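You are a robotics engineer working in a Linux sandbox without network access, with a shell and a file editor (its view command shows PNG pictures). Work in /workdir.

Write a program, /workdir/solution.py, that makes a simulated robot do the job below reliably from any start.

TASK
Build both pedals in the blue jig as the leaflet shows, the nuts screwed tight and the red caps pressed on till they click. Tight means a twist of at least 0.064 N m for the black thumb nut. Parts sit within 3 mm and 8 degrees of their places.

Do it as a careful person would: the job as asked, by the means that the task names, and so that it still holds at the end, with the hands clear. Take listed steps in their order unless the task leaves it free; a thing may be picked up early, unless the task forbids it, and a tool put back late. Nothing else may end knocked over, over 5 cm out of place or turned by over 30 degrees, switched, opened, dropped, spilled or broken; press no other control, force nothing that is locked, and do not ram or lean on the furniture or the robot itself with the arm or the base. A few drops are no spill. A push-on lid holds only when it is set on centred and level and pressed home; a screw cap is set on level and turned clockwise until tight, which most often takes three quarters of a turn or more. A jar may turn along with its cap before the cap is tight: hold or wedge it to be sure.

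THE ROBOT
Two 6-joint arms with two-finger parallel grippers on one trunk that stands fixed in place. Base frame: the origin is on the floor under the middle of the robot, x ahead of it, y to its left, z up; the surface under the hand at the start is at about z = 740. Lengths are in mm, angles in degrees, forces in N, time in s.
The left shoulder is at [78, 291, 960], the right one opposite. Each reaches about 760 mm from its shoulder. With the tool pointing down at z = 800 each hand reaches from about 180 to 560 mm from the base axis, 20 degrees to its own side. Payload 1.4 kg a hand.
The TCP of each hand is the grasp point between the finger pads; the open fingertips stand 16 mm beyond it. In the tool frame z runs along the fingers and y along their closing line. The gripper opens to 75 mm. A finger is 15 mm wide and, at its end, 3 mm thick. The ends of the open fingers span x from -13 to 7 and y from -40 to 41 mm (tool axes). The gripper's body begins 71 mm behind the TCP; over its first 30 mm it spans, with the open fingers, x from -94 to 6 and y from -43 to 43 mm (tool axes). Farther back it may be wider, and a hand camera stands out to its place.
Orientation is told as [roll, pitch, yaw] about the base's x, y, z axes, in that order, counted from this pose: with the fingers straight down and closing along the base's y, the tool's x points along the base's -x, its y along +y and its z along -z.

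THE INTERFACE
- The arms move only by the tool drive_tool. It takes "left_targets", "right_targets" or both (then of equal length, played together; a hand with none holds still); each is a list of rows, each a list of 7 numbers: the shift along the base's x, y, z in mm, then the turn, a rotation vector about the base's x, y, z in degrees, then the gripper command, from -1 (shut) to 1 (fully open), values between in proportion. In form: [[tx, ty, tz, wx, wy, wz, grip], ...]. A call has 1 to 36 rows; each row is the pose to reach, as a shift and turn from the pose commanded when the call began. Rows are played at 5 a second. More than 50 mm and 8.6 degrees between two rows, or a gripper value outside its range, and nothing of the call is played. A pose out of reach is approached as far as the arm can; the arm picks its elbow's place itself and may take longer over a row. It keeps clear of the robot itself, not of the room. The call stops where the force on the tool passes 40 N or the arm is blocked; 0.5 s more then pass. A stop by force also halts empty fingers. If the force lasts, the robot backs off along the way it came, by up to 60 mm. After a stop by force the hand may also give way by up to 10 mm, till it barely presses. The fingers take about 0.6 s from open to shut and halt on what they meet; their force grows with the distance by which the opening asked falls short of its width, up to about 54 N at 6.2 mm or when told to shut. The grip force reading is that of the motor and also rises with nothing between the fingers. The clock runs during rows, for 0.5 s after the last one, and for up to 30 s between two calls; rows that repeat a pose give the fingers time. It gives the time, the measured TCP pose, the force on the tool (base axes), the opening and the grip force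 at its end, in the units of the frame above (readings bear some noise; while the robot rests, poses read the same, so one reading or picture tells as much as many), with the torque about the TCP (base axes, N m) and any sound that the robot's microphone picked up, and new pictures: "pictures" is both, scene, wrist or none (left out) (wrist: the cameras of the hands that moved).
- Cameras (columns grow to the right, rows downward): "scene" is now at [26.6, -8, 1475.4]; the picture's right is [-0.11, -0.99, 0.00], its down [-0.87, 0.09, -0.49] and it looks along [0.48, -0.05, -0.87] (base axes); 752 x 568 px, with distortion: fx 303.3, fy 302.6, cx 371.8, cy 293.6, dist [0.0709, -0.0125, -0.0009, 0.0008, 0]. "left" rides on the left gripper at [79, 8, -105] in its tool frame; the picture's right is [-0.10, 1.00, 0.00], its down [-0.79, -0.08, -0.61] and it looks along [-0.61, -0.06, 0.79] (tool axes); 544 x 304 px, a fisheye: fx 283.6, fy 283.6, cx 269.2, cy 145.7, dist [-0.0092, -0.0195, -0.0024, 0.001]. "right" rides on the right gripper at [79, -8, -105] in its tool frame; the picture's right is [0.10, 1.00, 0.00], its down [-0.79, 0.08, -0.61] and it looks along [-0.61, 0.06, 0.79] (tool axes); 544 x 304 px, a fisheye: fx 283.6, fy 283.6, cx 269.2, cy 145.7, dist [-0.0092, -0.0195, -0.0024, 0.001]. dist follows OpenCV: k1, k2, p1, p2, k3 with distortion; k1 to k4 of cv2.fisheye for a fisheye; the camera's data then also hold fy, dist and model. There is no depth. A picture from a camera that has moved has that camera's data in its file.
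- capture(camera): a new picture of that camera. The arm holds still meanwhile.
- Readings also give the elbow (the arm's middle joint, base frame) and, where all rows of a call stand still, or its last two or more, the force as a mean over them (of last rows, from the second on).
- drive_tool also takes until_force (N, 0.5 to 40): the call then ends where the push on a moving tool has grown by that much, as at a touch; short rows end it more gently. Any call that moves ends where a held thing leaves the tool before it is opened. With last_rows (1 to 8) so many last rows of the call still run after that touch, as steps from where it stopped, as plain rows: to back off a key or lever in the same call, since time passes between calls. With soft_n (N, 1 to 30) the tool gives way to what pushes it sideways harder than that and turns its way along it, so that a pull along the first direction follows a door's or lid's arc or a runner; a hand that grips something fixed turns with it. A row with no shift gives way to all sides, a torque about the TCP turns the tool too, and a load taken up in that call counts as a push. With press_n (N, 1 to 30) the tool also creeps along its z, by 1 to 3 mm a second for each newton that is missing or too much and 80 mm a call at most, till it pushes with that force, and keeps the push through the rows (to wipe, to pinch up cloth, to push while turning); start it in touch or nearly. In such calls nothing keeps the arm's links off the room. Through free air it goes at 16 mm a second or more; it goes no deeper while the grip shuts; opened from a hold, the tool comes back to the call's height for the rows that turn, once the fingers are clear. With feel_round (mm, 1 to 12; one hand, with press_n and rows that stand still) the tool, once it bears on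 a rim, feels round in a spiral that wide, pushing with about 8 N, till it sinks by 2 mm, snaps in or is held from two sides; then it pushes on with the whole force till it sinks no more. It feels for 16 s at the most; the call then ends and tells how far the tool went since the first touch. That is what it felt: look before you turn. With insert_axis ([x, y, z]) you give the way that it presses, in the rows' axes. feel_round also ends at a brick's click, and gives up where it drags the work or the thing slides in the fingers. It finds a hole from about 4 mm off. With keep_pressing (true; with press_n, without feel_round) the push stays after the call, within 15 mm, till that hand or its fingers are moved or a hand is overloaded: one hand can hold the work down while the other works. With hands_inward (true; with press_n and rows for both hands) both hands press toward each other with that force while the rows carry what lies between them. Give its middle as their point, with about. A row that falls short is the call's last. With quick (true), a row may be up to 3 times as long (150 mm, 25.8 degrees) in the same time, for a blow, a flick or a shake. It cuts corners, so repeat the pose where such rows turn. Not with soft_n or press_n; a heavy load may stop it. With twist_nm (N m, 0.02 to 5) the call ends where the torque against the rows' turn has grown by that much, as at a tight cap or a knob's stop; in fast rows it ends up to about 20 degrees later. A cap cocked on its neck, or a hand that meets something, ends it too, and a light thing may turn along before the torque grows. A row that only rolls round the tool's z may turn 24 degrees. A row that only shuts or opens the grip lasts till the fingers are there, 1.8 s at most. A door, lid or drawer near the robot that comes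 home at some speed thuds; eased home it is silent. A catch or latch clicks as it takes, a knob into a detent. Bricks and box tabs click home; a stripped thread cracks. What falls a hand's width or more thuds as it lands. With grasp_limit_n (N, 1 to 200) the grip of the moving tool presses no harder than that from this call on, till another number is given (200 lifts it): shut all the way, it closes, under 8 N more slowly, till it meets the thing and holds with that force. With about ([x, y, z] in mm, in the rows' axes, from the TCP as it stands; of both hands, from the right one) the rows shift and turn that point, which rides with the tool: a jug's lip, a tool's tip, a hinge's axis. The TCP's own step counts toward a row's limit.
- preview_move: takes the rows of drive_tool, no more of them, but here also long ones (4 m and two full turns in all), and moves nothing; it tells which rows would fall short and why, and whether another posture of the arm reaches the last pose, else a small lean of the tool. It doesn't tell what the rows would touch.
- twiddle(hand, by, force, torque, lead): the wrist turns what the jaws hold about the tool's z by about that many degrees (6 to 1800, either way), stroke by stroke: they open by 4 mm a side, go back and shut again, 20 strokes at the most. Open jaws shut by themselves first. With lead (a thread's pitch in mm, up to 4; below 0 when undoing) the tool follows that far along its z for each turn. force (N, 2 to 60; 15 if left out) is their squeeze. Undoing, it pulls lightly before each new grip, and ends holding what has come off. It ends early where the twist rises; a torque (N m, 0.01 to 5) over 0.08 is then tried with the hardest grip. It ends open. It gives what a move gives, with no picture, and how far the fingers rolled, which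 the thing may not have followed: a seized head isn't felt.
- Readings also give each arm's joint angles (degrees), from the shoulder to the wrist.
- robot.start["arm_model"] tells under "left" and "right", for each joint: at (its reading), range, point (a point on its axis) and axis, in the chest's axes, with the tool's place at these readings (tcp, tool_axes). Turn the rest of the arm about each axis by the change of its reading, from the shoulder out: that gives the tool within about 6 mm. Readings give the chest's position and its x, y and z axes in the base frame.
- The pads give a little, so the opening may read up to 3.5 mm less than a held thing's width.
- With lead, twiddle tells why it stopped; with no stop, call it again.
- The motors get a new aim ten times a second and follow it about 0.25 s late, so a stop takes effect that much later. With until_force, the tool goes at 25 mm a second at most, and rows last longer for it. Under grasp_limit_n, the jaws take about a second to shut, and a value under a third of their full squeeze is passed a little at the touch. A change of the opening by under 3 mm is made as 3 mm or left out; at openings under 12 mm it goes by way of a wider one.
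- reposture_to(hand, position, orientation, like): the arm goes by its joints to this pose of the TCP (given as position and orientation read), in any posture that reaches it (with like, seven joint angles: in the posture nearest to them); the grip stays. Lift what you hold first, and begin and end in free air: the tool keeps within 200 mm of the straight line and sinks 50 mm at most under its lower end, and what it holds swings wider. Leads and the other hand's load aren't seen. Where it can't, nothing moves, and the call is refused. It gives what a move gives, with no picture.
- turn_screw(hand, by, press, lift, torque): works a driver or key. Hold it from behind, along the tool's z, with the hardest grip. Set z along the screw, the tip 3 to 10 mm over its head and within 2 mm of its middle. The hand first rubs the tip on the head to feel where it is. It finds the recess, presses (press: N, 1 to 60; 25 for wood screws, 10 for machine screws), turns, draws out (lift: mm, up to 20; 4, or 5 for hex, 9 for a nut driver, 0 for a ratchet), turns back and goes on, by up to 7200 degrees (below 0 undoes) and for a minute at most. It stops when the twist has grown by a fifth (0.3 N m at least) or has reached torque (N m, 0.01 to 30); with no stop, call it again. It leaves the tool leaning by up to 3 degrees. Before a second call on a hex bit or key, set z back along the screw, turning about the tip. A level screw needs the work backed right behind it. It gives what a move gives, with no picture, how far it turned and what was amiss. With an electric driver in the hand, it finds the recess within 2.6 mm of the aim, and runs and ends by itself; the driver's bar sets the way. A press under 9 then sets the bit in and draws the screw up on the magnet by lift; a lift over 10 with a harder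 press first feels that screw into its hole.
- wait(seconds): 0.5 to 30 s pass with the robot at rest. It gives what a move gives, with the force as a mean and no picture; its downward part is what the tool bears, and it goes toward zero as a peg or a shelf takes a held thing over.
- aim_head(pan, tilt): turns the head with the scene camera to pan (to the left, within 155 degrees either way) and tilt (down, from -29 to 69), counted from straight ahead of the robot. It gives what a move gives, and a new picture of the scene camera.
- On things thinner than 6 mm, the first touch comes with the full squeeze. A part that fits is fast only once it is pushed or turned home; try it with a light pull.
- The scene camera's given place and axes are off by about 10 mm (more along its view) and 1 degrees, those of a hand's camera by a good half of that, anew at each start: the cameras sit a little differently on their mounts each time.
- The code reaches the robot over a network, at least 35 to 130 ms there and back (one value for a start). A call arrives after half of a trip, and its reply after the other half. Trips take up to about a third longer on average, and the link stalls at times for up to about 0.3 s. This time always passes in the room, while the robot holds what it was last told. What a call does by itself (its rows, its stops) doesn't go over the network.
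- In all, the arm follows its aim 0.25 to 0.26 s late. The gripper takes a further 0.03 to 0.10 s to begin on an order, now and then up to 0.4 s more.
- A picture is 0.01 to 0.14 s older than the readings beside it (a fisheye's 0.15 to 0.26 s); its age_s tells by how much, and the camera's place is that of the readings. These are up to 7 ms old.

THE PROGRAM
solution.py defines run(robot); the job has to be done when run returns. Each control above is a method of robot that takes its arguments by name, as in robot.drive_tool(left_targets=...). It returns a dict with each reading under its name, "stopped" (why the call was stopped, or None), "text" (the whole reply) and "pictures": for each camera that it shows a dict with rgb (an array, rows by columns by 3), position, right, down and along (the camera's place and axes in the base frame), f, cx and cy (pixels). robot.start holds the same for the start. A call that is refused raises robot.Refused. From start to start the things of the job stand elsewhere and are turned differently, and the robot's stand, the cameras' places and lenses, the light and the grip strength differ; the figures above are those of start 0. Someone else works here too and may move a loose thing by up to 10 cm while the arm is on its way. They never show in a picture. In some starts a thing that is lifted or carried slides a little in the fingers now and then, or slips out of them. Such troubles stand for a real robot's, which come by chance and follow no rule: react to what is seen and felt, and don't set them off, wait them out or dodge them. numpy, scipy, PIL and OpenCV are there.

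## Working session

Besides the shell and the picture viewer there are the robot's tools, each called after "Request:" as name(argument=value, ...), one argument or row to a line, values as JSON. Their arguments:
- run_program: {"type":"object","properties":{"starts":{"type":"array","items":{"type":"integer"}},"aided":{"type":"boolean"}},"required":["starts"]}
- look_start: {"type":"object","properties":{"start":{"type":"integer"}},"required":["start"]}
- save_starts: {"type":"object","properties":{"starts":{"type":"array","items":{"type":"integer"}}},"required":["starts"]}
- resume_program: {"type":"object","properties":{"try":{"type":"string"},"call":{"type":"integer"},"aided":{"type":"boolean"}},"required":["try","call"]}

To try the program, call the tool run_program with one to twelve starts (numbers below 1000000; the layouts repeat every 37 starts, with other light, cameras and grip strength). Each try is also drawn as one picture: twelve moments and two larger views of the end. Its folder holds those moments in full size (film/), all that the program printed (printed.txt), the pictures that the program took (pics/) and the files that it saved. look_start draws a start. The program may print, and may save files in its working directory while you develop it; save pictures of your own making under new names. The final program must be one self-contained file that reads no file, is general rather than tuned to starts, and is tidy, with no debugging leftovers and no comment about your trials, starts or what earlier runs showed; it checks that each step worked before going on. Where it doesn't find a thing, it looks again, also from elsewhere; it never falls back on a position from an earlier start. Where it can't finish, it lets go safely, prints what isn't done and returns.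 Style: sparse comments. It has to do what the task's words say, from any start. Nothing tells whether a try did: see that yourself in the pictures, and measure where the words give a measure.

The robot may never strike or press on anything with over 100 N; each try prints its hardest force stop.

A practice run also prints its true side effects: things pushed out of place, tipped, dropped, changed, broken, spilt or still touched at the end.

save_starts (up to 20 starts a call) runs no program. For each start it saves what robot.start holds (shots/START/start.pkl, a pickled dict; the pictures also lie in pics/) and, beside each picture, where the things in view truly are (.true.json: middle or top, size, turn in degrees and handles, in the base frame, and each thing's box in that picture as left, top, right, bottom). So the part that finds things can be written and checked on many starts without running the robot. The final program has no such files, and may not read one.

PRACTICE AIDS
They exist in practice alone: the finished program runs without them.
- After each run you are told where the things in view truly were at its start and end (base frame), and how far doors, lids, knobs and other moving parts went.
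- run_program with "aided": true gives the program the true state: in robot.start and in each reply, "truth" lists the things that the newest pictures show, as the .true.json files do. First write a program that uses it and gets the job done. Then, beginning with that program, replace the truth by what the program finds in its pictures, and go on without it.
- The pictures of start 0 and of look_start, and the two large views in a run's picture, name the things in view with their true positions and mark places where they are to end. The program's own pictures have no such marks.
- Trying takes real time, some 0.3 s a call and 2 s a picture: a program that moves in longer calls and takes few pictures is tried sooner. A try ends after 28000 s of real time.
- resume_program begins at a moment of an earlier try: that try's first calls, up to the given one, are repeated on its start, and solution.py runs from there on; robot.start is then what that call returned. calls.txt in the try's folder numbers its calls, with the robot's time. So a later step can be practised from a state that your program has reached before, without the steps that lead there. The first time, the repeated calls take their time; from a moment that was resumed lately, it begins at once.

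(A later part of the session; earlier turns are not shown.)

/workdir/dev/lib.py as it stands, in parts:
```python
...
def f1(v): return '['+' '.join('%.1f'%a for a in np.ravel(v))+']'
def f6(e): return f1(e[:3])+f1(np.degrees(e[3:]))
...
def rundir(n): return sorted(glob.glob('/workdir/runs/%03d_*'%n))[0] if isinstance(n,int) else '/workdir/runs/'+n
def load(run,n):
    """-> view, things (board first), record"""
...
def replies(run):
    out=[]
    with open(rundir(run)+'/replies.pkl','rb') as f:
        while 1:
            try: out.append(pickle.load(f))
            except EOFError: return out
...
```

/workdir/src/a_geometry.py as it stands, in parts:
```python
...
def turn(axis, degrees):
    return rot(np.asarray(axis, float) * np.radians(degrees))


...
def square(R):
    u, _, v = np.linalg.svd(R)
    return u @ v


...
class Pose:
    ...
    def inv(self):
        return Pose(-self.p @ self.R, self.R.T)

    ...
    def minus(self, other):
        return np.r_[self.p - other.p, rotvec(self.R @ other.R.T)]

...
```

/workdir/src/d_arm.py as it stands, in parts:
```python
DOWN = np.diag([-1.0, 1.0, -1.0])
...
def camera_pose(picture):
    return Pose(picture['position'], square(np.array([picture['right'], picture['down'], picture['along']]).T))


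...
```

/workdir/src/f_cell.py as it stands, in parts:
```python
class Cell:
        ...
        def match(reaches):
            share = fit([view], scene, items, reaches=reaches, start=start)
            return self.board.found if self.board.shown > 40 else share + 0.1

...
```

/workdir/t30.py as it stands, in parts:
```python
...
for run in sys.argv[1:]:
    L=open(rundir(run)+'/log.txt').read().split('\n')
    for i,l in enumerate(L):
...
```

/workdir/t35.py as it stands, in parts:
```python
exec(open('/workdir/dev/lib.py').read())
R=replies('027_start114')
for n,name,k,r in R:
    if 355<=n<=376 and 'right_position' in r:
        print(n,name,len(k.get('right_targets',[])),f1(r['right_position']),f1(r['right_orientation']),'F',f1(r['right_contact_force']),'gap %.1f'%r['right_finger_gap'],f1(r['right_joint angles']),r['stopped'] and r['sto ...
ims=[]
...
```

View /workdir/pics/a.png

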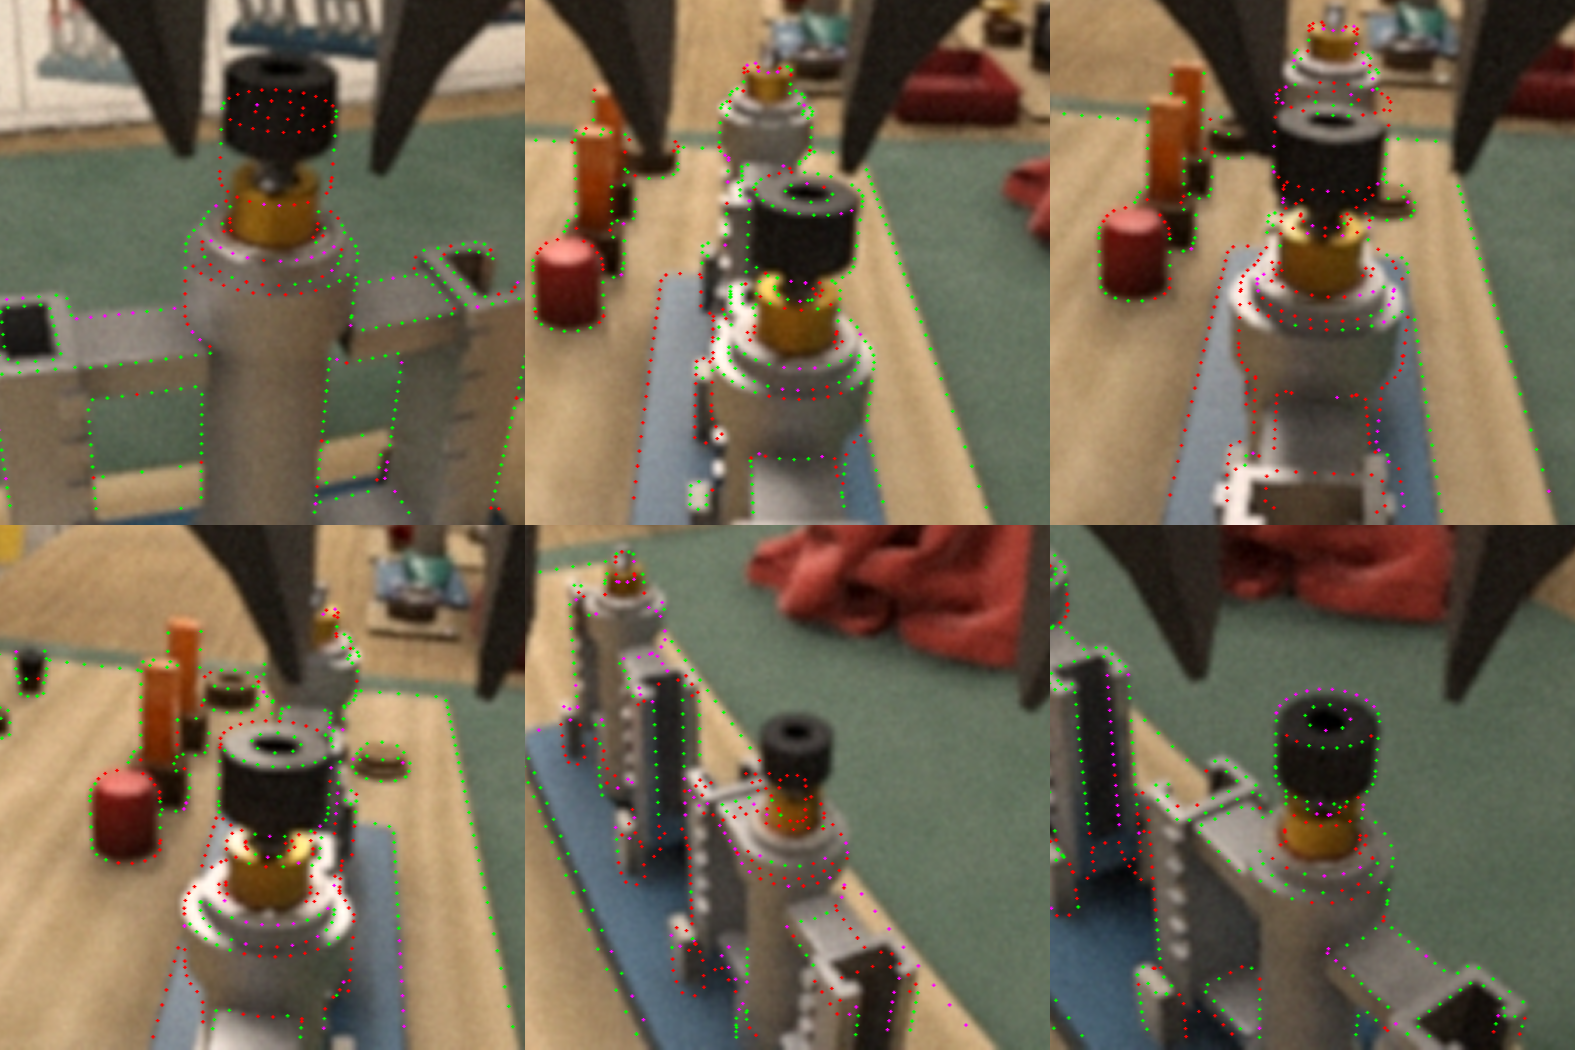

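```bash
cd /workdir && ls runs/027_start114/pics | sed -n '240,262p' | tr '\n' ' '; cat runs/027_start114/pics/$(ls runs/027_start114/pics | grep json | sed -n '130p'); export OMP_NUM_THREADS=1 && cat > t36.py <<'E'
exec(open('/workdir/dev/lib.py').read())
R=replies('027_start114')
for n,name,k,r in R:
    if n in (362,363,369,370): print(n,name,{a:b for a,b in r.items() if a not in ('text',) and not a.startswith('left')},r['text'][:1500],'\n')
for n,name,k,r in R:
    if n in (369,): print(np.round(k['right_targets'],1))
E
python3 t36.py
```

```text
388_right.png 391_right.json 391_right.png 393_right.json 393_right.png 395_right.json 395_right.png 397_right.json 397_right.png 399_right.json 399_right.png 404_right.json 404_right.png 407_right.json 407_right.png 409_right.json 409_right.png 414_right.json 414_right.png 420_right.json 420_right.png 422_right.json 422_right.png {"position": [453.0, -250.3, 1000.7], "right": [-0.8872, 0.4539, 0.0825], "down": [0.2737, 0.3739, 0.8862], "along": [0.3713, 0.8088, -0.456], "f": 283.6, "cx": 269.2, "cy": 145.7, "fy": 283.6, "dist": [-0.0092, -0.0195, -0.0024, 0.001], "model": "fisheye", "age_s": 0.258}362 drive_tool {'stopped': None, 'time': 672.8, 'right_position': [534.2, -99.7, 906.5], 'right_orientation': [9.6, -38.1, 76.3], 'right_contact_force': [-9.6, -1.1, -1.6], 'right_moment': [-0.03, -0.01, -0.01], 'right_finger_gap': 25.8, 'right_grip_force': 0.0, 'right_joint angles': [14.9, 55.6, 0.0, 42.2, 71.7, 52.1, -61.1], 'right_elbow': [290.0, -239.0, 1109.0], "right joints allow a turn about the tool's z of": [20.0, -50.0], 'chest position': [0.0, -0.0, 960.0], 'chest axes': [[1.0, 0.0, 0.0], [0.0, 1.0, 0.0], [0.0, 0.0, 1.0]], 'head pan, tilt': [-0.1, 58.0]} time: 672.8
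left_position: [258.7, 382.5, 1001.2]
left_orientation: [-2.5, -3.1, 12.6]
left_contact_force: [0.0, 0.5, -0.5]
left_moment: [0.02, 0.0, 0.0]
left_finger_gap: 75.1
left_grip_force: 0.2
left_joint angles: [-22.8, -5.2, 0.0, 104.3, 78.3, 87.0, -10.1]
left_elbow: [56.0, 297.8, 1223.0]
right_position: [534.2, -99.7, 906.5]
right_orientation: [9.6, -38.1, 76.3]
right_contact_force: [-9.6, -1.1, -1.6]
right_moment: [-0.03, -0.01, -0.01]
right_finger_gap: 25.8
right_grip_force: 0.0
right_joint angles: [14.9, 55.6, 0.0, 42.2, 71.7, 52.1, -61.1]
right_elbow: [290.0, -239.0, 1109.0]
right joints allow a turn about the tool's z of: [20.0, -50.0]
chest position: [0.0, -0.0, 960.0]
chest axes: [[1.0, 0.0, 0.0], [0.0, 1.0, 0.0], [0.0, 0.0, 1.0]]
head pan, tilt: [-0.1, 58.0] 

363 capture {'stopped': None, 'taken': ''} taken 

369 drive_tool {'stopped': None, 'time': 687.3, 'right_position': [535.2, -100.3, 884.9], 'right_orientation': [11.6, -37.1, 75.1], 'right_contact_force': [10.8, 3.0, 1.5], 'right_moment': [-0.03, 0.06, -0.02], 'right_finger_gap': 25.2, 'right_grip_force': 0.1, 'right_joint angles': [14.8, 58.7, 0.0, 41.2, 71.5, 52.2, -61.3], 'right_elbow': [297.0, -237.0, 1097.1], "right joints allow a turn about the tool's z of": [20.0, -50.0], 'chest position': [0.0, -0.0, 960.0], 'chest axes': [[1.0, 0.0, 0.0001], [0.0, 1.0, 0.0], [-0.0001, 0.0, 1.0]], 'head pan, tilt': [-0.1, 58.0]} time: 687.3
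left_position: [258.7, 382.5, 1001.3]
left_orientation: [-2.5, -3.1, 12.6]
left_contact_force: [0.1, -0.3, 0.6]
left_moment: [0.0, -0.04, 0.02]
left_finger_gap: 75.1
left_grip_force: 0.2
left_joint angles: [-22.8, -5.2, 0.0, 104.3, 78.4, 87.0, -10.1]
left_elbow: [56.0, 297.8, 1223.0]
right_position: [535.2, -100.3, 884.9]
right_orientation: [11.6, -37.1, 75.1]
right_contact_force: [10.8, 3.0, 1.5]
right_moment: [-0.03, 0.06, -0.02]
right_finger_gap: 25.2
right_grip_force: 0.1
right_joint angles: [14.8, 58.7, 0.0, 41.2, 71.5, 52.2, -61.3]
right_elbow: [297.0, -237.0, 1097.1]
right joints allow a turn about the tool's z of: [20.0, -50.0]
chest position: [0.0, -0.0, 960.0]
chest axes: [[1.0, 0.0, 0.0001], [0.0, 1.0, 0.0], [-0.0001, 0.0, 1.0]]
head pan, tilt: [-0.1, 58.0] 

370 capture {'stopped': None, 'taken': ''} taken 

[[  0.8  -0.9   0.9   0.4  -0.   -0.4  -0.3]
 [  0.2  -1.   -0.9   1.3   0.4   7.6  -0.3]
 [ -0.3  -1.2  -2.6   2.2   0.7  15.5  -0.3]
 [ -0.8  -1.3  -4.    3.2   1.1  23.5  -0.3]
 [ -1.2  -1.4  -5.1   4.2   1.5  31.5  -0.3]
 [ -1.6  -1.5  -5.8   5.2   1.9  39.4  -0.3]
 [ -2.   -1.6  -6.3   6.2   2.2  47.4  -0.3]
 [ -2.2  -1.6  -6.4   7.2   2.5  55.4  -0.3]
 [ -2.4  -1.6  -6.2   8.3   2.8  63.3  -0.3]
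 [ -2.5  -1.7  -5.6   9.3   3.   71.3  -0.3]
 [ -2.5  -1.9  -4.7  10.3   3.2  79.2  -0.3]
 [ -2.4  -2.   -3.5  11.3   3.4  87.2  -0.3]
 [ -2.1  -2.2  -2.1  12.2   3.6  95.1  -0.3]
 [ -1.7  -2.4  -0.3  13.1   3.7 103.   -0.3]
 [ -1.2  -2.5   1.6  14.    3.9 110.9  -0.3]
 [ -0.6  -2.6   3.7  14.8   4.  118.8  -0.3]
 [ -0.6  -2.6   3.7  14.8   4.  118.8  -0.3]]
```

```bash
cd /workdir && export OMP_NUM_THREADS=1 && cat > t36.py <<'E'
exec(open('/workdir/dev/lib.py').read())
import re
def rd(r,s):
    a,b,c=r[s+'_orientation']; return Pose(r[s+'_position'],turn(Z,c)@turn(Y,b)@turn(X,a)@DOWN)
for run in sys.argv[1:]:
  R=replies(run); D=rundir(run); E={}
  for l in open(D+'/log.txt'):
    m=re.match(r'  #(\d+) c(\d+) (\w) \d+ ([\d.]+) e(\[.*?\])(\[.*?\])',l)
    if m: E[int(m[2])]=(int(m[1]),m[4],m[5],m[6])
  rows=[];last=None
  for n,name,k,r in R:
    if name=='drive_tool': last=(n,k,r)
    if name=='capture' and k['camera']!='scene' and last and last[0]==n-1:
        s=k['camera']; j=json.load(open(D+'/pics/%03d_%s.json'%(n,s))); cam=camera_pose(j)
        rows.append((n,s,rd(last[2],s),cam,j['age_s'],last))
  lens={s:Pose(np.median([(r[2].inv()@r[3]).p for r in rows if r[1]==s],0),square(np.median([(r[2].inv()@r[3]).R for r in rows if r[1]==s],0))) for s in ('left','right')}
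  for n,s,read,cam,age,last in rows:
    d=(cam@lens[s].inv()).minus(read); e=np.array(E[n][2][1:-1].split(),float) if n in E else np.zeros(3)
    if np.linalg.norm(d[:3])>1.5 or np.linalg.norm(e)>5:
        t=np.array(last[1][s+'_targets']); step=t[-2]-t[-3] if len(t)>2 else t[0]*0
        print(run[4:],n,s[0],'moved',f6(d),'age',age,'F',f1(last[2][s+'_contact_force']),'e',E.get(n),'last step',f1(step[:6]),'elbow',last[2][s+'_joint angles'][3])
E
python3 t36.py 027_start114 027_start130 | cut -c1-220
```

```text
Traceback (most recent call last):
  File "/workdir/t36.py", line 14, in <module>
    s=k['camera']; j=json.load(open(D+'/pics/%03d_%s.json'%(n,s))); cam=camera_pose(j)
                               ~~~~^^^^^^^^^^^^^^^^^^^^^^^^^^^^^^
FileNotFoundError: [Errno 2] No such file or directory: '/workdir/runs/027_start114/pics/008_right.json'
```

```bash
cd /workdir && ls runs/027_start114/pics | grep json | head -12 | tr '\n' ' '; head -14 runs/027_start114/calls.txt; export OMP_NUM_THREADS=1; sed -i "s/%(n,s))); cam/%(n+1,s))); cam/" t36.py;  python3 t36.py 027_start114 027_start130 | cut -c1-220
```

```text
000_left.json 000_right.json 000_scene.json 003_scene.json 005_left.json 010_right.json 012_right.json 015_right.json 018_right.json 022_left.json 026_right.json 029_right.json 1 3.2 s drive_tool
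2 4.6 s drive_tool
3 5.7 s aim_head
4 9.9 s drive_tool
5 10.0 s capture
6 14.1 s drive_tool
7 19.8 s drive_tool
8 19.8 s capture
9 24.8 s drive_tool
10 24.8 s capture
11 29.0 s drive_tool
12 29.1 s capture
13 34.7 s drive_tool
14 34.8 s captureTraceback (most recent call last):
  File "/workdir/t36.py", line 14, in <module>
    s=k['camera']; j=json.load(open(D+'/pics/%03d_%s.json'%(n+1,s))); cam=camera_pose(j)
                               ~~~~^^^^^^^^^^^^^^^^^^^^^^^^^^^^^^^^
FileNotFoundError: [Errno 2] No such file or directory: '/workdir/runs/027_start114/pics/006_left.json'
```

```bash
cd /workdir && export OMP_NUM_THREADS=1; sed -i "s/%(n+1,s))); cam/%(n,s))); cam/; s/last\[0\]==n-1:/last[0]==n-1 and os.path.exists(D+'\/pics\/%03d_%s.json'%(n,k['camera'])):/" t36.py;  python3 t36.py 027_start114 027_start130 | cut -c1-220
```

```text
start114 5 l moved [62.5 -147.7 72.9][-25.4 -27.1 -40.8] age 0.245 F [-2.9 0.7 0.4] e (0, '0.92', '[1.6 -15.6 -3.0]', '[0.7 -3.8 -2.5]') last step [-2.9 -23.5 -12.2 0.4 1.1 2.4] elbow 86.3
start114 10 r moved [86.4 -77.5 -33.4][-10.6 10.8 120.3] age 0.242 F [0.1 0.5 1.5] e (2, '0.89', '[4.0 1.4 -1.0]', '[-0.3 -0.4 -0.2]') last step [-0.8 -0.8 -29.9 -0.0 -0.0 -0.0] elbow 99.6
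start114 12 r moved [-49.0 61.0 15.6][-29.2 6.6 -102.6] age 0.243 F [-1.7 0.0 1.0] e (3, '0.82', '[1.1 -0.9 1.9]', '[0.5 -0.1 -0.3]') last step [4.7 0.3 -0.4 1.5 -3.8 5.9] elbow 107.5
start114 26 r moved [98.3 -367.7 18.0][7.4 22.7 88.0] age 0.231 F [-2.2 -2.4 0.1] e (9, '0.91', '[0.4 -0.9 -1.9]', '[-0.4 -0.1 0.0]') last step [-7.1 4.7 0.3 0.9 -3.2 -5.2] elbow 69.0
start114 39 l moved [114.0 -111.7 51.7][-3.5 -17.9 6.5] age 0.227 F [-2.0 1.5 -0.1] e (14, '0.70', '[0.4 0.5 -0.3]', '[0.1 -0.0 0.1]') last step [-0.3 -0.9 -3.4 -0.0 0.2 -0.9] elbow 95.5
start114 66 r moved [32.9 91.5 -68.1][37.5 -2.1 67.8] age 0.239 F [1.1 0.5 0.2] e (22, '0.88', '[-0.6 1.2 0.4]', '[-0.1 0.1 0.1]') last step [0.0 0.0 0.0 0.0 0.0 0.0] elbow 81.4
start114 85 r moved [-62.0 126.6 -27.1][-4.4 11.2 34.9] age 0.246 F [1.4 0.4 0.3] e (29, '0.83', '[1.2 1.4 -0.5]', '[0.1 -0.2 -0.1]') last step [0.1 0.3 -30.0 -0.0 0.0 0.0] elbow 87.8
start114 131 l moved [-43.4 34.8 42.6][-4.0 6.8 5.1] age 0.237 F [4.3 -2.7 1.4] e (43, '0.91', '[0.3 -0.4 0.4]', '[0.1 -0.1 0.0]') last step [0.3 0.6 -2.6 0.0 -0.0 0.1] elbow 73.8
start114 133 l moved [-42.6 33.9 -36.1][-4.2 6.6 5.1] age 0.248 F [1.5 -1.3 0.3] e (44, '0.90', '[-0.1 0.0 -0.1]', '[0.0 0.1 -0.0]') last step [-0.0 0.0 -0.0 0.0 0.0 -0.0] elbow 74.1
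start114 194 r moved [-158.5 103.1 -78.5][1.4 13.4 43.6] age 0.262 F [2.5 1.6 0.9] e (64, '0.81', '[0.5 0.7 0.4]', '[-0.0 -0.0 0.1]') last step [-0.1 0.3 -15.0 0.0 0.0 0.0] elbow 99.6
start114 202 r moved [-10.8 -130.0 -61.2][-11.3 10.0 -32.7] age 0.25 F [2.0 1.7 -0.4] e (67, '1.00', '[0.4 -0.7 -1.8]', '[-0.2 0.0 -0.1]') last step [-0.0 -0.0 -2.8 -0.0 0.0 0.0] elbow 53.8
start114 244 r moved [152.1 250.1 142.9][13.8 -19.2 30.1] age 0.239 F [0.4 -0.5 1.4] e (79, '0.87', '[0.5 0.3 0.1]', '[0.1 -0.1 -0.0]') last step [-0.2 0.4 -15.0 -0.0 0.0 0.1] elbow 128.0
start114 267 r moved [-2.6 -10.5 74.7][9.3 -9.6 13.3] age 0.26 F [0.2 -0.4 -0.2] e (88, '0.79', '[-0.1 0.5 -0.5]', '[0.1 -0.1 0.0]') last step [0.0 0.0 0.0 0.0 0.0 0.0] elbow 57.1
start114 365 r moved [-171.5 -44.0 -105.7][-16.3 4.0 -83.2] age 0.25 F [-5.3 -0.5 0.0] e (122, '0.83', '[3.2 1.0 4.3]', '[0.5 -0.8 -0.2]') last step [3.1 0.2 -5.8 -0.0 -0.4 -0.0] elbow 41.7
start114 370 r moved [-163.4 -41.6 -110.9][-17.5 1.6 -82.7] age 0.241 F [10.8 3.0 1.5] e (123, '0.83', '[19.0 6.4 23.0]', '[1.0 -3.3 0.0]') last step [0.6 -0.1 2.1 0.8 0.2 7.9] elbow 41.2
start114 380 r moved [-2.4 -5.6 -20.3][0.5 -3.7 -15.1] age 0.256 F [-0.3 -0.2 1.3] e (126, '0.87', '[0.5 -2.1 -2.3]', '[0.1 -0.2 -0.2]') last step [0.0 0.0 0.0 0.0 0.0 0.0] elbow 64.2
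start114 391 r moved [-4.0 -14.0 -14.0][6.4 -3.1 -1.1] age 0.245 F [-2.1 -0.6 6.8] e (130, '0.71', '[-2.4 1.3 -2.8]', '[0.2 0.2 0.3]') last step [0.0 0.0 -2.7 0.0 -0.0 -0.0] elbow 42.6
start114 393 r moved [-15.1 -20.9 -19.4][-6.7 6.5 -1.3] age 0.252 F [-3.9 0.1 6.4] e (131, '0.78', '[-11.3 -2.5 -16.0]', '[0.1 1.8 0.1]') last step [-0.2 -2.5 -2.0 4.9 -2.9 -0.6] elbow 68.1
start114 395 r moved [-3.5 -6.3 -9.0][-5.8 3.8 0.5] age 0.245 F [3.0 1.3 1.1] e (132, '0.67', '[10.4 3.0 8.3]', '[0.6 -0.7 -0.3]') last step [2.3 -0.2 1.9 0.9 -0.8 -0.2] elbow 71.0
start114 397 r moved [-0.7 -5.0 -7.3][-7.5 4.7 0.5] age 0.252 F [4.7 1.4 6.6] e (133, '0.79', '[0.2 0.1 4.1]', '[-0.2 -0.4 -0.0]') last step [-2.1 -0.9 -1.9 0.3 0.2 0.0] elbow 74.9
start114 399 r moved [-5.4 -13.3 -11.6][-7.6 4.9 -0.5] age 0.25 F [0.8 1.2 11.4] e (134, '0.80', '[-1.1 2.6 3.0]', '[0.3 -0.3 0.3]') last step [0.0 0.0 0.0 0.0 -0.0 -0.0] elbow 74.1
start114 404 r moved [-11.1 1.5 -15.0][-11.9 2.2 -87.9] age 0.256 F [1.8 1.3 7.8] e (136, '0.79', '[0.3 0.2 0.9]', '[0.2 -0.0 -0.0]') last step [0.1 -1.2 -2.1 0.9 -0.5 -0.3] elbow 73.1
start114 424 r moved [-9.1 -8.1 -8.1][-11.2 5.6 -19.2] age 0.255 F [1.9 3.0 9.6] e (145, '0.81', '[0.8 0.6 1.7]', '[0.2 -0.2 0.1]') last step [-1.7 -1.6 -1.7 0.5 -0.0 -0.1] elbow 74.1
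start114 432 r moved [-14.0 -16.4 -1.2][-11.9 7.3 -19.3] age 0.254 F [-1.1 2.9 14.0] e (149, '0.79', '[0.4 2.1 1.4]', '[0.3 -0.3 0.2]') last step [0.0 0.0 0.0 0.0 0.0 -0.0] elbow 72.6
start114 465 r moved [-6.4 -14.3 6.2][-7.3 3.3 -0.2] age 0.261 F [-0.7 4.9 15.8] e (164, '0.80', '[0.7 1.2 2.1]', '[0.3 -0.3 0.1]') last step [0.0 0.0 0.0 -0.0 0.0 -0.0] elbow 80.9
start114 470 r moved [-0.5 -9.5 1.4][-4.0 2.0 -0.0] age 0.231 F [3.1 3.6 13.6] e (166, '0.80', '[1.3 0.5 1.5]', '[0.4 -0.3 -0.1]') last step [-0.4 -1.1 -1.9 1.8 -0.3 -0.4] elbow 83.9
start114 472 r moved [-1.4 -9.0 1.5][-5.5 2.5 0.1] age 0.258 F [3.1 4.9 12.4] e (167, '0.79', '[0.6 1.5 1.1]', '[0.3 -0.3 0.1]') last step [-0.0 0.0 0.0 -0.0 0.0 0.0] elbow 80.2
start114 474 r moved [-1.1 -8.3 1.5][-5.5 2.7 0.3] age 0.241 F [-1.0 5.5 13.3] e (168, '0.81', '[1.0 0.4 1.2]', '[0.2 -0.3 0.0]') last step [-0.0 -0.0 -0.0 0.0 -0.0 -0.0] elbow 82.8
start114 476 r moved [-6.5 -14.9 5.9][-5.1 2.5 -0.3] age 0.261 F [1.4 4.6 16.9] e (169, '0.81', '[1.0 1.9 2.8]', '[0.3 -0.4 0.2]') last step [0.0 0.0 0.0 -0.0 -0.0 -0.0] elbow 81.5
start114 481 r moved [-1.6 -9.1 1.3][-2.7 1.8 0.6] age 0.245 F [1.6 4.2 13.1] e (171, '0.79', '[0.4 0.3 0.8]', '[0.2 -0.1 0.0]') last step [-0.8 -1.7 -0.8 0.3 0.5 -0.1] elbow 79.8
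start114 483 r moved [-2.2 -10.0 -4.1][7.3 -3.6 -0.0] age 0.247 F [3.1 4.9 14.2] e (172, '0.80', '[0.4 0.5 0.8]', '[0.2 -0.1 -0.0]') last step [-0.0 -0.0 -0.0 0.0 0.0 -0.0] elbow 79.6
start114 485 r moved [-1.7 -7.2 -3.5][4.5 -2.2 -0.2] age 0.254 F [1.7 4.1 14.4] e (173, '0.80', '[-0.0 0.9 0.7]', '[0.1 -0.1 0.1]') last step [-0.0 0.0 -0.0 -0.0 0.0 0.0] elbow 79.5
start114 487 r moved [-4.3 -11.3 2.9][1.8 -0.7 -0.8] age 0.237 F [2.0 6.2 16.8] e (174, '0.80', '[3.1 2.1 3.7]', '[0.6 -0.7 0.1]') last step [0.0 0.0 0.0 -0.0 0.0 0.0] elbow 84.6
start114 492 r moved [-2.9 -4.1 -2.3][3.8 -1.9 -0.4] age 0.26 F [4.2 6.3 12.7] e (176, '0.77', '[0.7 0.8 1.3]', '[0.1 -0.2 0.0]') last step [-0.0 -0.0 -0.0 0.0 0.0 -0.0] elbow 80.3
start114 494 r moved [-3.0 -2.6 -3.0][3.0 -2.0 -0.8] age 0.247 F [4.6 7.1 12.8] e (177, '0.78', '[0.5 0.6 0.8]', '[0.1 -0.1 0.0]') last step [-0.0 -0.0 -0.0 -0.0 0.0 -0.0] elbow 80.8
start114 496 r moved [-2.7 -3.1 -3.4][3.7 -2.6 -1.1] age 0.231 F [5.5 6.2 11.9] e (178, '0.77', '[0.7 0.5 1.0]', '[0.1 -0.2 0.1]') last step [-0.0 -0.0 -0.0 -0.0 0.0 -0.0] elbow 81.0
start114 498 r moved [-4.0 -6.8 2.7][2.8 -1.6 -0.4] age 0.261 F [1.3 4.8 19.3] e (179, '0.80', '[2.2 2.0 3.5]', '[0.4 -0.6 0.1]') last step [0.0 0.0 0.0 -0.0 -0.0 0.0] elbow 82.2
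start114 503 r moved [-3.7 -1.3 -3.1][2.2 -2.9 -0.4] age 0.239 F [3.3 5.8 13.9] e (181, '0.77', '[1.1 0.3 1.2]', '[0.3 -0.2 0.0]') last step [-0.0 -0.0 -0.0 0.0 0.0 -0.0] elbow 78.7
start114 512 r moved [4.2 -0.2 -5.9][7.6 -2.8 -0.8] age 0.231 F [3.9 5.3 10.4] e (185, '0.75', '[1.5 1.8 1.2]', '[0.5 -0.4 0.2]') last step [-2.2 -1.1 -0.2 -0.5 0.6 -0.1] elbow 76.8
start114 523 r moved [58.0 23.7 25.3][10.7 -19.8 90.6] age 0.25 F [-3.2 -1.2 -0.8] e (189, '0.69', '[-0.1 -3.3 -1.2]', '[-0.5 0.6 -0.1]') last step [0.0 0.0 0.0 0.0 0.0 0.0] elbow 89.4
start130 5 l moved [-44.1 17.5 7.6][13.6 6.6 21.5] age 0.216 F [-2.6 0.5 -0.1] e (0, '0.89', '[5.0 11.7 -0.7]', '[-0.1 -2.3 2.2]') last step [1.4 -22.3 -14.1 0.3 1.4 3.0] elbow 92.8
start130 13 l moved [90.7 159.0 -10.6][-6.5 -14.1 -48.3] age 0.243 F [1.3 -0.5 0.9] e (3, '0.92', '[-0.3 -0.1 -0.9]', '[0.1 -0.1 -0.1]') last step [-0.0 0.3 -15.0 -0.0 0.0 0.0] elbow 59.0
start130 30 r moved [-99.0 232.0 -50.4][-6.2 0.8 -12.7] age 0.177 F [-2.5 0.2 0.4] e (10, '0.84', '[0.4 0.6 -0.5]', '[0.1 -0.1 -0.1]') last step [14.5 18.4 -10.6 0.5 -1.7 3.4] elbow 89.5
start130 70 l moved [-95.6 234.7 18.6][5.8 -6.7 85.6] age 0.242 F [-3.0 0.7 0.2] e (22, '0.92', '[0.5 0.9 -0.0]', '[-0.0 -0.0 0.1]') last step [0.0 0.0 0.0 0.0 0.0 0.0] elbow 55.6
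start130 73 l moved [155.2 -36.7 47.8][-5.4 10.0 -38.7] age 0.228 F [0.4 1.0 1.4] e (23, '0.92', '[-0.4 2.1 1.1]', '[0.2 -0.1 0.1]') last step [-14.5 10.3 -16.6 1.7 -0.5 2.4] elbow 121.6
start130 78 l moved [151.6 -38.9 60.7][-5.4 10.7 -39.0] age 0.218 F [0.5 0.4 -1.6] e (25, '0.82', '[-0.3 0.3 -0.1]', '[0.0 0.1 0.1]') last step [-0.1 0.1 5.3 0.0 0.0 0.0] elbow 121.0
start130 172 l moved [55.7 130.5 -42.0][-5.0 5.9 26.3] age 0.221 F [3.0 -1.1 -2.1] e (55, '0.85', '[0.1 0.8 -0.6]', '[0.0 0.0 -0.1]') last step [-1.9 0.7 -1.6 -0.0 -1.3 -0.0] elbow 88.5
start130 213 r moved [31.9 94.4 32.6][2.2 -6.5 -2.1] age 0.169 F [-0.4 0.2 0.8] e (69, '0.84', '[-0.0 0.3 0.6]', '[0.0 0.1 0.1]') last step [-0.3 -0.0 -15.1 -0.0 0.0 0.0] elbow 132.3
start130 215 r moved [35.6 93.1 33.1][2.5 -6.8 -1.5] age 0.174 F [-0.6 -0.8 0.2] e (70, '0.80', '[-0.3 -0.5 0.2]', '[0.0 0.1 0.0]') last step [0.0 0.0 0.0 -0.0 -0.0 0.0] elbow 133.8
start130 223 r moved [-120.8 -48.0 -64.0][1.8 -3.3 -1.5] age 0.182 F [3.9 2.7 0.0] e (73, '0.79', '[0.2 -0.3 -0.4]', '[-0.1 0.1 -0.1]') last step [-0.6 0.4 -0.0 0.2 -0.3 0.0] elbow 61.9
start130 274 l moved [-184.9 179.8 -104.3][0.9 -4.8 86.0] age 0.227 F [-2.6 1.1 -0.2] e (91, '0.91', '[-0.8 -1.4 -0.2]', '[0.0 -0.0 -0.1]') last step [0.0 0.0 0.0 0.0 0.0 0.0] elbow 63.9
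start130 334 r moved [-24.8 -76.0 -27.1][-20.0 9.9 -72.5] age 0.192 F [8.9 2.0 0.1] e (112, '0.73', '[2.2 2.2 5.0]', '[0.5 -0.5 -0.4]') last step [0.9 0.3 2.1 0.7 0.1 7.8] elbow 45.3
start130 354 r moved [13.5 -74.3 -11.0][-20.0 5.4 -42.3] age 0.166 F [5.7 1.6 0.3] e (116, '0.70', '[2.3 2.0 3.7]', '[0.5 -0.5 -0.5]') last step [0.8 0.3 2.1 0.7 0.2 7.8] elbow 43.8
start130 364 r moved [51.0 -44.6 -9.1][1.5 3.7 -12.0] age 0.178 F [6.2 1.0 0.6] e (118, '0.76', '[2.3 1.6 3.9]', '[0.5 -0.7 -0.5]') last step [0.7 0.2 2.0 0.8 0.2 7.8] elbow 43.9
start130 409 r moved [288.0 191.7 -7.4][32.2 -17.8 58.8] age 0.174 F [0.0 -0.5 2.1] e (135, '0.88', '[1.3 -0.5 0.2]', '[-0.1 -0.1 0.1]') last step [-1.8 10.2 -13.0 0.2 -1.2 2.3] elbow 139.8
start130 437 r moved [67.6 -86.0 -13.8][-9.1 5.0 -26.6] age 0.18 F [-3.0 -0.5 1.1] e (147, '0.77', '[-0.2 0.3 -0.5]', '[-0.1 0.2 0.0]') last step [-0.9 -6.0 -19.2 1.9 -1.3 4.1] elbow 81.2
start130 453 l moved [132.3 277.1 -2.3][-4.6 7.6 -34.6] age 0.216 F [-2.6 3.7 0.1] e (154, '0.79', '[1.2 1.3 0.6]', '[0.1 -0.1 -0.0]') last step [-0.0 -0.0 -0.0 0.0 0.0 -0.0] elbow 74.9
start130 484 r moved [-78.7 229.9 -13.0][-1.0 -23.0 -71.9] age 0.179 F [-3.3 0.5 0.6] e (166, '0.89', '[-0.2 1.0 -0.3]', '[0.0 0.1 -0.0]') last step [11.6 7.2 -13.0 0.3 -1.0 3.3] elbow 84.8
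start130 570 r moved [107.3 -186.7 -71.6][17.9 -9.1 90.4] age 0.175 F [-2.5 -2.9 -0.1] e (201, '0.82', '[0.7 -1.6 0.2]', '[-0.1 0.1 -0.0]') last step [-0.0 0.0 0.0 -0.0 -0.0 -0.0] elbow 71.5
start130 604 r moved [80.5 -265.0 -18.3][4.5 -12.0 2.8] age 0.171 F [-0.2 0.1 1.4] e (216, '0.92', '[0.2 -1.2 0.2]', '[-0.1 0.0 0.1]') last step [-0.1 -0.1 -15.0 -0.0 0.0 -0.0] elbow 105.8
start130 607 l moved [-92.7 24.2 54.1][10.7 10.0 -4.5] age 0.228 F [-3.3 -0.1 0.1] e (217, '0.80', '[-0.4 -0.9 -0.5]', '[-0.0 0.2 0.1]') last step [7.0 -14.7 -10.5 -0.6 -1.3 -2.0] elbow 59.6
start130 609 l moved [-79.3 175.9 32.8][10.9 10.0 -4.0] age 0.221 F [-3.6 1.6 0.2] e (218, '0.67', '[-0.8 -1.9 -0.3]', '[0.0 0.1 -0.2]') last step [2.9 -21.8 -0.2 0.0 -0.0 0.0] elbow 42.0
start130 611 l moved [173.4 -108.5 -50.1][-22.3 -39.2 -30.8] age 0.221 F [1.9 -1.7 -0.3] e (219, '0.94', '[1.3 0.7 -0.4]', '[-0.1 -0.2 0.1]') last step [-22.0 7.8 -13.5 3.6 2.7 2.8] elbow 102.1
start130 624 r moved [-49.0 -41.1 8.9][1.0 -2.3 17.4] age 0.18 F [0.3 -0.1 1.2] e (224, '0.87', '[0.4 -1.4 -0.4]', '[-0.1 0.1 -0.0]') last step [-0.1 -0.1 -15.0 -0.0 -0.0 -0.0] elbow 59.4
start130 660 r moved [-273.4 -100.7 -18.9][-41.0 23.6 -84.6] age 0.176 F [-1.6 -0.2 2.1] e (235, '0.87', '[1.4 0.3 2.9]', '[0.1 -0.3 -0.1]') last step [0.8 0.2 2.0 0.7 0.2 7.8] elbow 46.5
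start130 670 r moved [23.4 -282.3 -45.9][-28.6 4.6 -27.2] age 0.166 F [4.4 0.2 0.6] e (237, '0.87', '[1.0 0.6 1.0]', '[-0.2 -0.2 -0.1]') last step [0.7 0.2 1.9 0.7 0.2 7.8] elbow 48.7
start130 680 r moved [-146.3 -6.9 -49.0][-18.7 20.8 -147.9] age 0.17 F [1.5 0.9 1.9] e (239, '0.85', '[1.3 1.5 2.9]', '[0.1 -0.5 0.1]') last step [0.6 0.2 1.8 0.7 0.1 7.8] elbow 47.1
start130 688 l moved [-101.6 -49.1 50.2][4.6 -1.3 85.4] age 0.24 F [0.3 -0.1 0.9] e (240, '0.92', '[-0.9 -0.3 0.2]', '[-0.1 0.2 -0.1]') last step [1.8 -12.8 -16.1 -0.3 -1.9 0.6] elbow 133.9
start130 690 l moved [131.6 -190.0 155.4][-7.6 -9.0 -49.0] age 0.231 F [0.0 0.3 0.7] e (241, '0.84', '[-0.7 0.7 0.3]', '[0.1 0.1 0.1]') last step [0.0 0.0 0.0 0.0 -0.0 -0.0] elbow 135.2
start130 692 l moved [27.0 -278.9 161.8][0.5 -11.4 10.0] age 0.218 F [-1.8 0.7 1.0] e (242, '0.83', '[-0.4 0.2 -0.1]', '[-0.0 0.0 0.1]') last step [0.7 -0.5 -0.1 -0.1 0.2 -0.1] elbow 135.0
start130 747 l moved [-183.9 239.1 -91.0][-8.6 6.4 -3.4] age 0.221 F [-3.3 2.3 0.4] e (258, '0.87', '[-0.0 -0.1 0.2]', '[0.1 0.0 -0.1]') last step [0.1 -0.5 0.7 0.3 -0.1 8.0] elbow 48.8
start130 767 l moved [-33.4 34.4 -0.8][-7.9 3.5 2.0] age 0.217 F [-2.7 3.0 0.0] e (262, '0.87', '[0.5 0.7 0.1]', '[0.1 0.0 0.0]') last step [0.1 -0.5 0.7 0.3 -0.1 8.0] elbow 50.4
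start130 787 l moved [-43.3 19.6 -2.4][-0.6 -9.6 24.4] age 0.224 F [-2.3 2.2 -0.5] e (266, '0.88', '[0.3 0.5 0.1]', '[0.1 0.0 -0.1]') last step [0.1 -0.5 0.7 0.3 -0.1 8.0] elbow 49.6
start130 792 l moved [-41.4 20.4 -1.6][-0.5 -9.6 24.5] age 0.232 F [-2.5 2.7 -0.2] e (267, '0.86', '[0.4 0.7 0.0]', '[0.1 0.1 0.1]') last step [0.1 -0.5 0.7 0.3 -0.1 8.0] elbow 51.1
start130 797 l moved [-42.6 21.0 -2.0][-1.0 -9.2 24.2] age 0.229 F [-3.5 2.1 0.0] e (268, '0.85', '[0.1 0.3 -0.2]', '[0.1 0.0 -0.1]') last step [0.1 -0.5 0.7 0.2 -0.1 8.0] elbow 50.0
start130 911 r moved [-146.7 -234.4 -57.8][3.1 7.8 31.9] age 0.175 F [-0.3 -0.2 -1.7] e (305, '0.80', '[0.2 -0.1 -0.1]', '[0.0 0.1 0.0]') last step [0.2 0.0 6.1 0.0 -0.0 -0.0] elbow 113.6
start130 916 r moved [-212.7 -367.9 -145.5][3.8 5.2 30.9] age 0.182 F [-3.4 -1.7 -1.4] e (307, '0.89', '[-0.6 0.2 -0.3]', '[0.0 -0.0 0.2]') last step [-0.4 -0.3 0.5 -0.0 1.2 0.9] elbow 53.2
start130 920 r moved [-24.3 -110.5 27.6][2.0 5.2 15.7] age 0.174 F [-3.2 -2.2 0.5] e (308, '0.80', '[-0.2 0.3 -0.7]', '[-0.1 -0.1 0.1]') last step [0.0 0.0 0.0 0.0 0.0 0.0] elbow 61.5
```

```bash
cd /workdir && export OMP_NUM_THREADS=1; python3 - <<'E'
s=open('t36.py').read()
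s=s.replace("  rows=[];last=None\n","  rows=[];last=None; F=[f for f in sorted(glob.glob(D+'/pics/*.json')) if 'scene' not in f and '/000_' not in f and 'true' not in f]; C=[n for n,name,k,r in R if name=='capture' and k['camera']!='scene']; assert len(F)==len(C),(len(F),len(C)); F=dict(zip(C,F))\n")
s=s.replace(" and os.path.exists(D+'/pics/%03d_%s.json'%(n,k['camera']))","").replace("D+'/pics/%03d_%s.json'%(n,s)","F[n]")
s=s.replace("np.linalg.norm(d[:3])>1.5 or np.linalg.norm(e)>5","(np.linalg.norm(d[:3])>2.5 or np.linalg.norm(e)>5) and n>12 and (n<380 or '114' not in run)")
s=s.replace(",'age',age","").replace("'e',E.get(n)","'e',f1(e)")
open('t36.py','w').write(s)
E
python3 t36.py 027_start114 027_start130 | cut -c1-200 | head -40
```

```text
start114 363 r moved [0.2 0.4 0.5][0.0 -0.1 0.0] F [-9.6 -1.1 -1.6] e [-8.8 -1.7 -7.2] last step [-0.1 0.3 -15.0 -0.0 0.0 0.0] elbow 42.2
start114 365 r moved [-0.5 0.5 -0.2][-0.0 0.0 -0.0] F [-5.3 -0.5 0.0] e [3.2 1.0 4.3] last step [3.1 0.2 -5.8 -0.0 -0.4 -0.0] elbow 41.7
start114 370 r moved [0.0 0.2 0.7][0.0 -0.1 0.0] F [10.8 3.0 1.5] e [19.0 6.4 23.0] last step [0.6 -0.1 2.1 0.8 0.2 7.9] elbow 41.2
start114 376 r moved [0.1 0.0 0.1][0.0 0.0 -0.0] F [-2.2 -0.9 -1.3] e [-2.5 1.0 -8.9] last step [0.0 0.0 0.0 0.0 -0.0 0.0] elbow 59.4
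start114 378 r moved [-0.3 -0.2 -0.4][0.1 0.1 0.1] F [5.6 2.8 1.5] e [-1.7 -2.1 -6.2] last step [8.9 15.0 -12.1 -0.9 -1.0 -4.8] elbow 55.7
start130 13 l moved [-46.1 73.2 4.7][0.1 2.8 -19.5] F [1.3 -0.5 0.9] e [-0.3 -0.1 -0.9] last step [-0.0 0.3 -15.0 -0.0 0.0 0.0] elbow 59.0
start130 15 l moved [39.6 77.0 2.4][-1.1 2.6 -19.6] F [-0.6 0.3 -0.4] e [0.8 1.2 -0.6] last step [-1.1 -1.2 -0.8 -0.3 0.3 -4.3] elbow 60.5
start130 17 l moved [-63.8 58.9 6.0][-2.9 0.4 -19.5] F [-0.3 0.2 0.6] e [-1.0 0.3 -0.6] last step [-0.1 0.3 -30.0 -0.0 0.0 0.0] elbow 83.7
start130 20 r moved [70.3 -96.1 -14.6][5.3 -0.3 46.9] F [0.0 -0.5 1.7] e [3.0 -0.0 1.0] last step [-0.3 8.1 -13.6 0.3 -1.6 4.1] elbow 138.9
start130 22 r moved [-47.0 -111.0 -1.1][5.4 -0.4 46.9] F [-1.6 -2.2 0.6] e [0.0 -0.9 1.2] last step [4.4 18.2 -0.8 0.3 -2.6 -7.6] elbow 127.2
start130 24 r moved [70.6 -96.7 -7.6][4.8 2.7 46.9] F [1.1 3.0 0.3] e [-0.9 0.5 -1.3] last step [-0.2 -0.5 -30.0 0.0 -0.0 -0.0] elbow 61.7
start130 27 l moved [84.9 -18.4 -2.1][0.3 -1.9 -19.6] F [-2.9 1.3 0.2] e [-0.5 -1.1 -0.1] last step [1.1 -20.1 -9.8 -1.0 -1.0 -5.3] elbow 78.4
start130 30 r moved [71.1 -95.5 -12.5][2.0 -1.6 47.1] F [-2.5 0.2 0.4] e [0.4 0.6 -0.5] last step [14.5 18.4 -10.6 0.5 -1.7 3.4] elbow 89.5
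start130 32 r moved [71.3 -95.8 -11.4][1.2 -1.9 47.1] F [0.0 0.6 1.2] e [-0.2 -1.4 0.5] last step [0.0 0.0 0.0 0.0 -0.0 -0.0] elbow 100.9
start130 34 r moved [72.0 -95.6 -11.1][1.6 -1.6 47.1] F [-0.3 -0.2 0.7] e [-0.0 -0.8 0.1] last step [0.4 0.7 -0.1 -0.1 0.2 0.1] elbow 99.8
start130 37 r moved [71.5 -95.5 -11.7][1.8 -1.7 47.1] F [0.8 -0.4 -1.6] e [-0.1 -0.4 -0.6] last step [0.0 0.1 5.9 0.0 0.0 -0.0] elbow 97.7
start130 40 r moved [72.1 -95.4 -8.7][1.8 -0.1 47.2] F [0.1 -0.1 -0.5] e [-0.7 -1.3 -0.5] last step [0.1 -0.2 -2.8 0.0 0.0 -0.1] elbow 53.3
start130 46 r moved [72.1 -95.2 -8.8][1.6 -0.2 47.1] F [0.2 0.6 1.5] e [-0.2 -0.4 0.1] last step [0.0 0.0 0.0 0.0 0.0 0.0] elbow 56.3
start130 50 l moved [-57.8 63.8 3.9][-0.5 2.5 -19.6] F [-3.1 -0.1 -0.3] e [0.1 -0.9 0.4] last step [18.3 -13.9 -12.8 0.1 -1.8 2.8] elbow 83.4
start130 52 l moved [-58.6 63.8 4.8][-0.5 2.6 -19.5] F [-0.4 -0.2 0.1] e [-0.6 0.1 0.7] last step [0.0 0.0 0.0 0.0 -0.0 -0.0] elbow 93.7
start130 55 l moved [-58.3 64.0 4.9][-0.5 2.5 -19.6] F [-0.1 0.6 -1.9] e [-0.0 0.3 -0.4] last step [-0.0 -0.1 6.0 -0.0 -0.0 -0.0] elbow 91.8
start130 58 l moved [26.1 82.7 2.7][1.6 1.4 -19.6] F [-0.9 -1.0 0.4] e [1.2 1.7 -0.0] last step [0.1 0.4 -2.6 -0.0 0.0 0.0] elbow 55.6
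start130 60 l moved [26.9 82.5 2.5][1.1 1.4 -19.7] F [-5.6 3.0 -0.6] e [0.3 0.8 -0.7] last step [-0.3 -0.9 0.2 0.1 0.3 -0.1] elbow 51.9
start130 62 l moved [26.3 82.4 2.0][1.1 1.4 -19.7] F [3.5 -2.0 0.7] e [0.0 -0.2 -0.0] last step [-0.0 -0.0 0.0 -0.0 -0.0 0.0] elbow 51.4
start130 70 l moved [26.7 82.4 2.0][1.3 1.4 -19.7] F [-3.0 0.7 0.2] e [0.5 0.9 -0.0] last step [0.0 0.0 0.0 0.0 0.0 0.0] elbow 55.6
start130 73 l moved [-63.9 58.4 4.5][3.0 6.4 -18.5] F [0.4 1.0 1.4] e [-0.4 2.1 1.1] last step [-14.5 10.3 -16.6 1.7 -0.5 2.4] elbow 121.6
start130 75 l moved [-64.4 58.1 4.3][2.9 6.3 -18.5] F [-1.8 0.6 1.6] e [-0.1 0.4 0.2] last step [0.0 0.0 0.0 0.0 0.0 -0.0] elbow 121.8
start130 78 l moved [-64.3 57.8 4.8][2.9 6.3 -18.5] F [0.5 0.4 -1.6] e [-0.3 0.3 -0.1] last step [-0.1 0.1 5.3 0.0 0.0 0.0] elbow 121.0
start130 81 l moved [-3.1 48.7 26.0][6.5 6.4 11.2] F [0.0 0.0 1.1] e [0.8 0.5 -0.1] last step [0.1 0.4 -2.6 0.0 0.0 0.1] elbow 80.4
start130 85 l moved [-3.4 50.4 75.9][6.4 7.0 10.8] F [-2.5 0.9 2.0] e [-0.2 -0.6 0.6] last step [0.0 0.0 0.0 0.0 0.0 0.0] elbow 90.2
start130 89 r moved [73.3 269.9 27.6][-1.8 4.9 -11.0] F [-0.8 0.6 1.4] e [-0.9 -0.5 1.3] last step [-5.7 19.8 -10.6 1.3 -1.9 3.6] elbow 131.6
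start130 91 r moved [71.2 269.8 27.4][-1.0 4.5 -12.3] F [-0.2 0.6 1.4] e [-0.1 -0.6 0.4] last step [0.0 0.0 0.0 -0.0 0.0 -0.0] elbow 132.4
start130 94 r moved [71.8 269.0 11.7][-0.7 4.6 -12.4] F [0.7 0.1 -4.3] e [0.2 -0.7 -0.6] last step [0.1 0.1 5.1 0.0 0.0 0.0] elbow 131.9
start130 97 r moved [-79.0 178.1 -92.8][1.5 5.8 2.3] F [-0.3 -0.6 0.0] e [0.2 -0.2 -0.1] last step [0.2 -0.5 -2.6 -0.0 -0.0 -0.1] elbow 71.1
start130 101 r moved [-77.9 178.7 29.2][1.0 6.9 2.3] F [0.5 0.5 1.6] e [-0.1 -0.5 0.4] last step [0.0 0.0 0.0 0.0 0.0 0.0] elbow 82.6
start130 104 r moved [78.5 31.9 74.0][2.0 -8.5 -41.4] F [-0.6 -0.1 1.9] e [0.2 -0.1 0.3] last step [-0.1 -0.1 -15.1 -0.0 0.0 -0.0] elbow 111.2
start130 106 r moved [135.7 42.1 119.2][2.9 2.0 -10.0] F [-1.6 -2.0 1.2] e [0.3 -1.1 0.0] last step [0.0 0.0 0.0 -0.0 0.0 -0.0] elbow 111.9
start130 109 r moved [139.3 42.7 106.7][2.9 2.0 -9.6] F [-0.3 -0.1 -1.8] e [0.4 -0.6 -0.2] last step [0.2 0.1 5.5 0.0 -0.0 -0.0] elbow 111.0
start130 112 r moved [-12.5 61.1 2.6][3.5 1.7 3.8] F [1.7 -0.2 0.5] e [-0.3 -0.0 -1.0] last step [-0.1 0.1 -2.6 -0.0 0.0 0.0] elbow 57.0
start130 116 r moved [-13.6 60.9 93.7][3.4 1.8 3.8] F [0.7 0.1 0.8] e [0.0 0.2 0.2] last step [0.0 0.0 0.0 0.0 0.0 0.0] elbow 69.6Traceback (most recent call last):
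  File "/workdir/t36.py", line 21, in <module>
    print(run[4:],n,s[0],'moved',f6(d),'F',f1(last[2][s+'_contact_force']),'e',f1(e),'last step',f1(step[:6]),'elbow',last[2][s+'_joint angles'][3])
    ~~~~~^^^^^^^^^^^^^^^^^^^^^^^^^^^^^^^^^^^^^^^^^^^^^^^^^^^^^^^^^^^^^^^^^^^^^^^^^^^^^^^^^^^^^^^^^^^^^^^^^^^^^^^^^^^^^^^^^^^^^^^^^^^^^^^^^^^^^^^^^^^
BrokenPipeError: [Errno 32] Broken pipe
```

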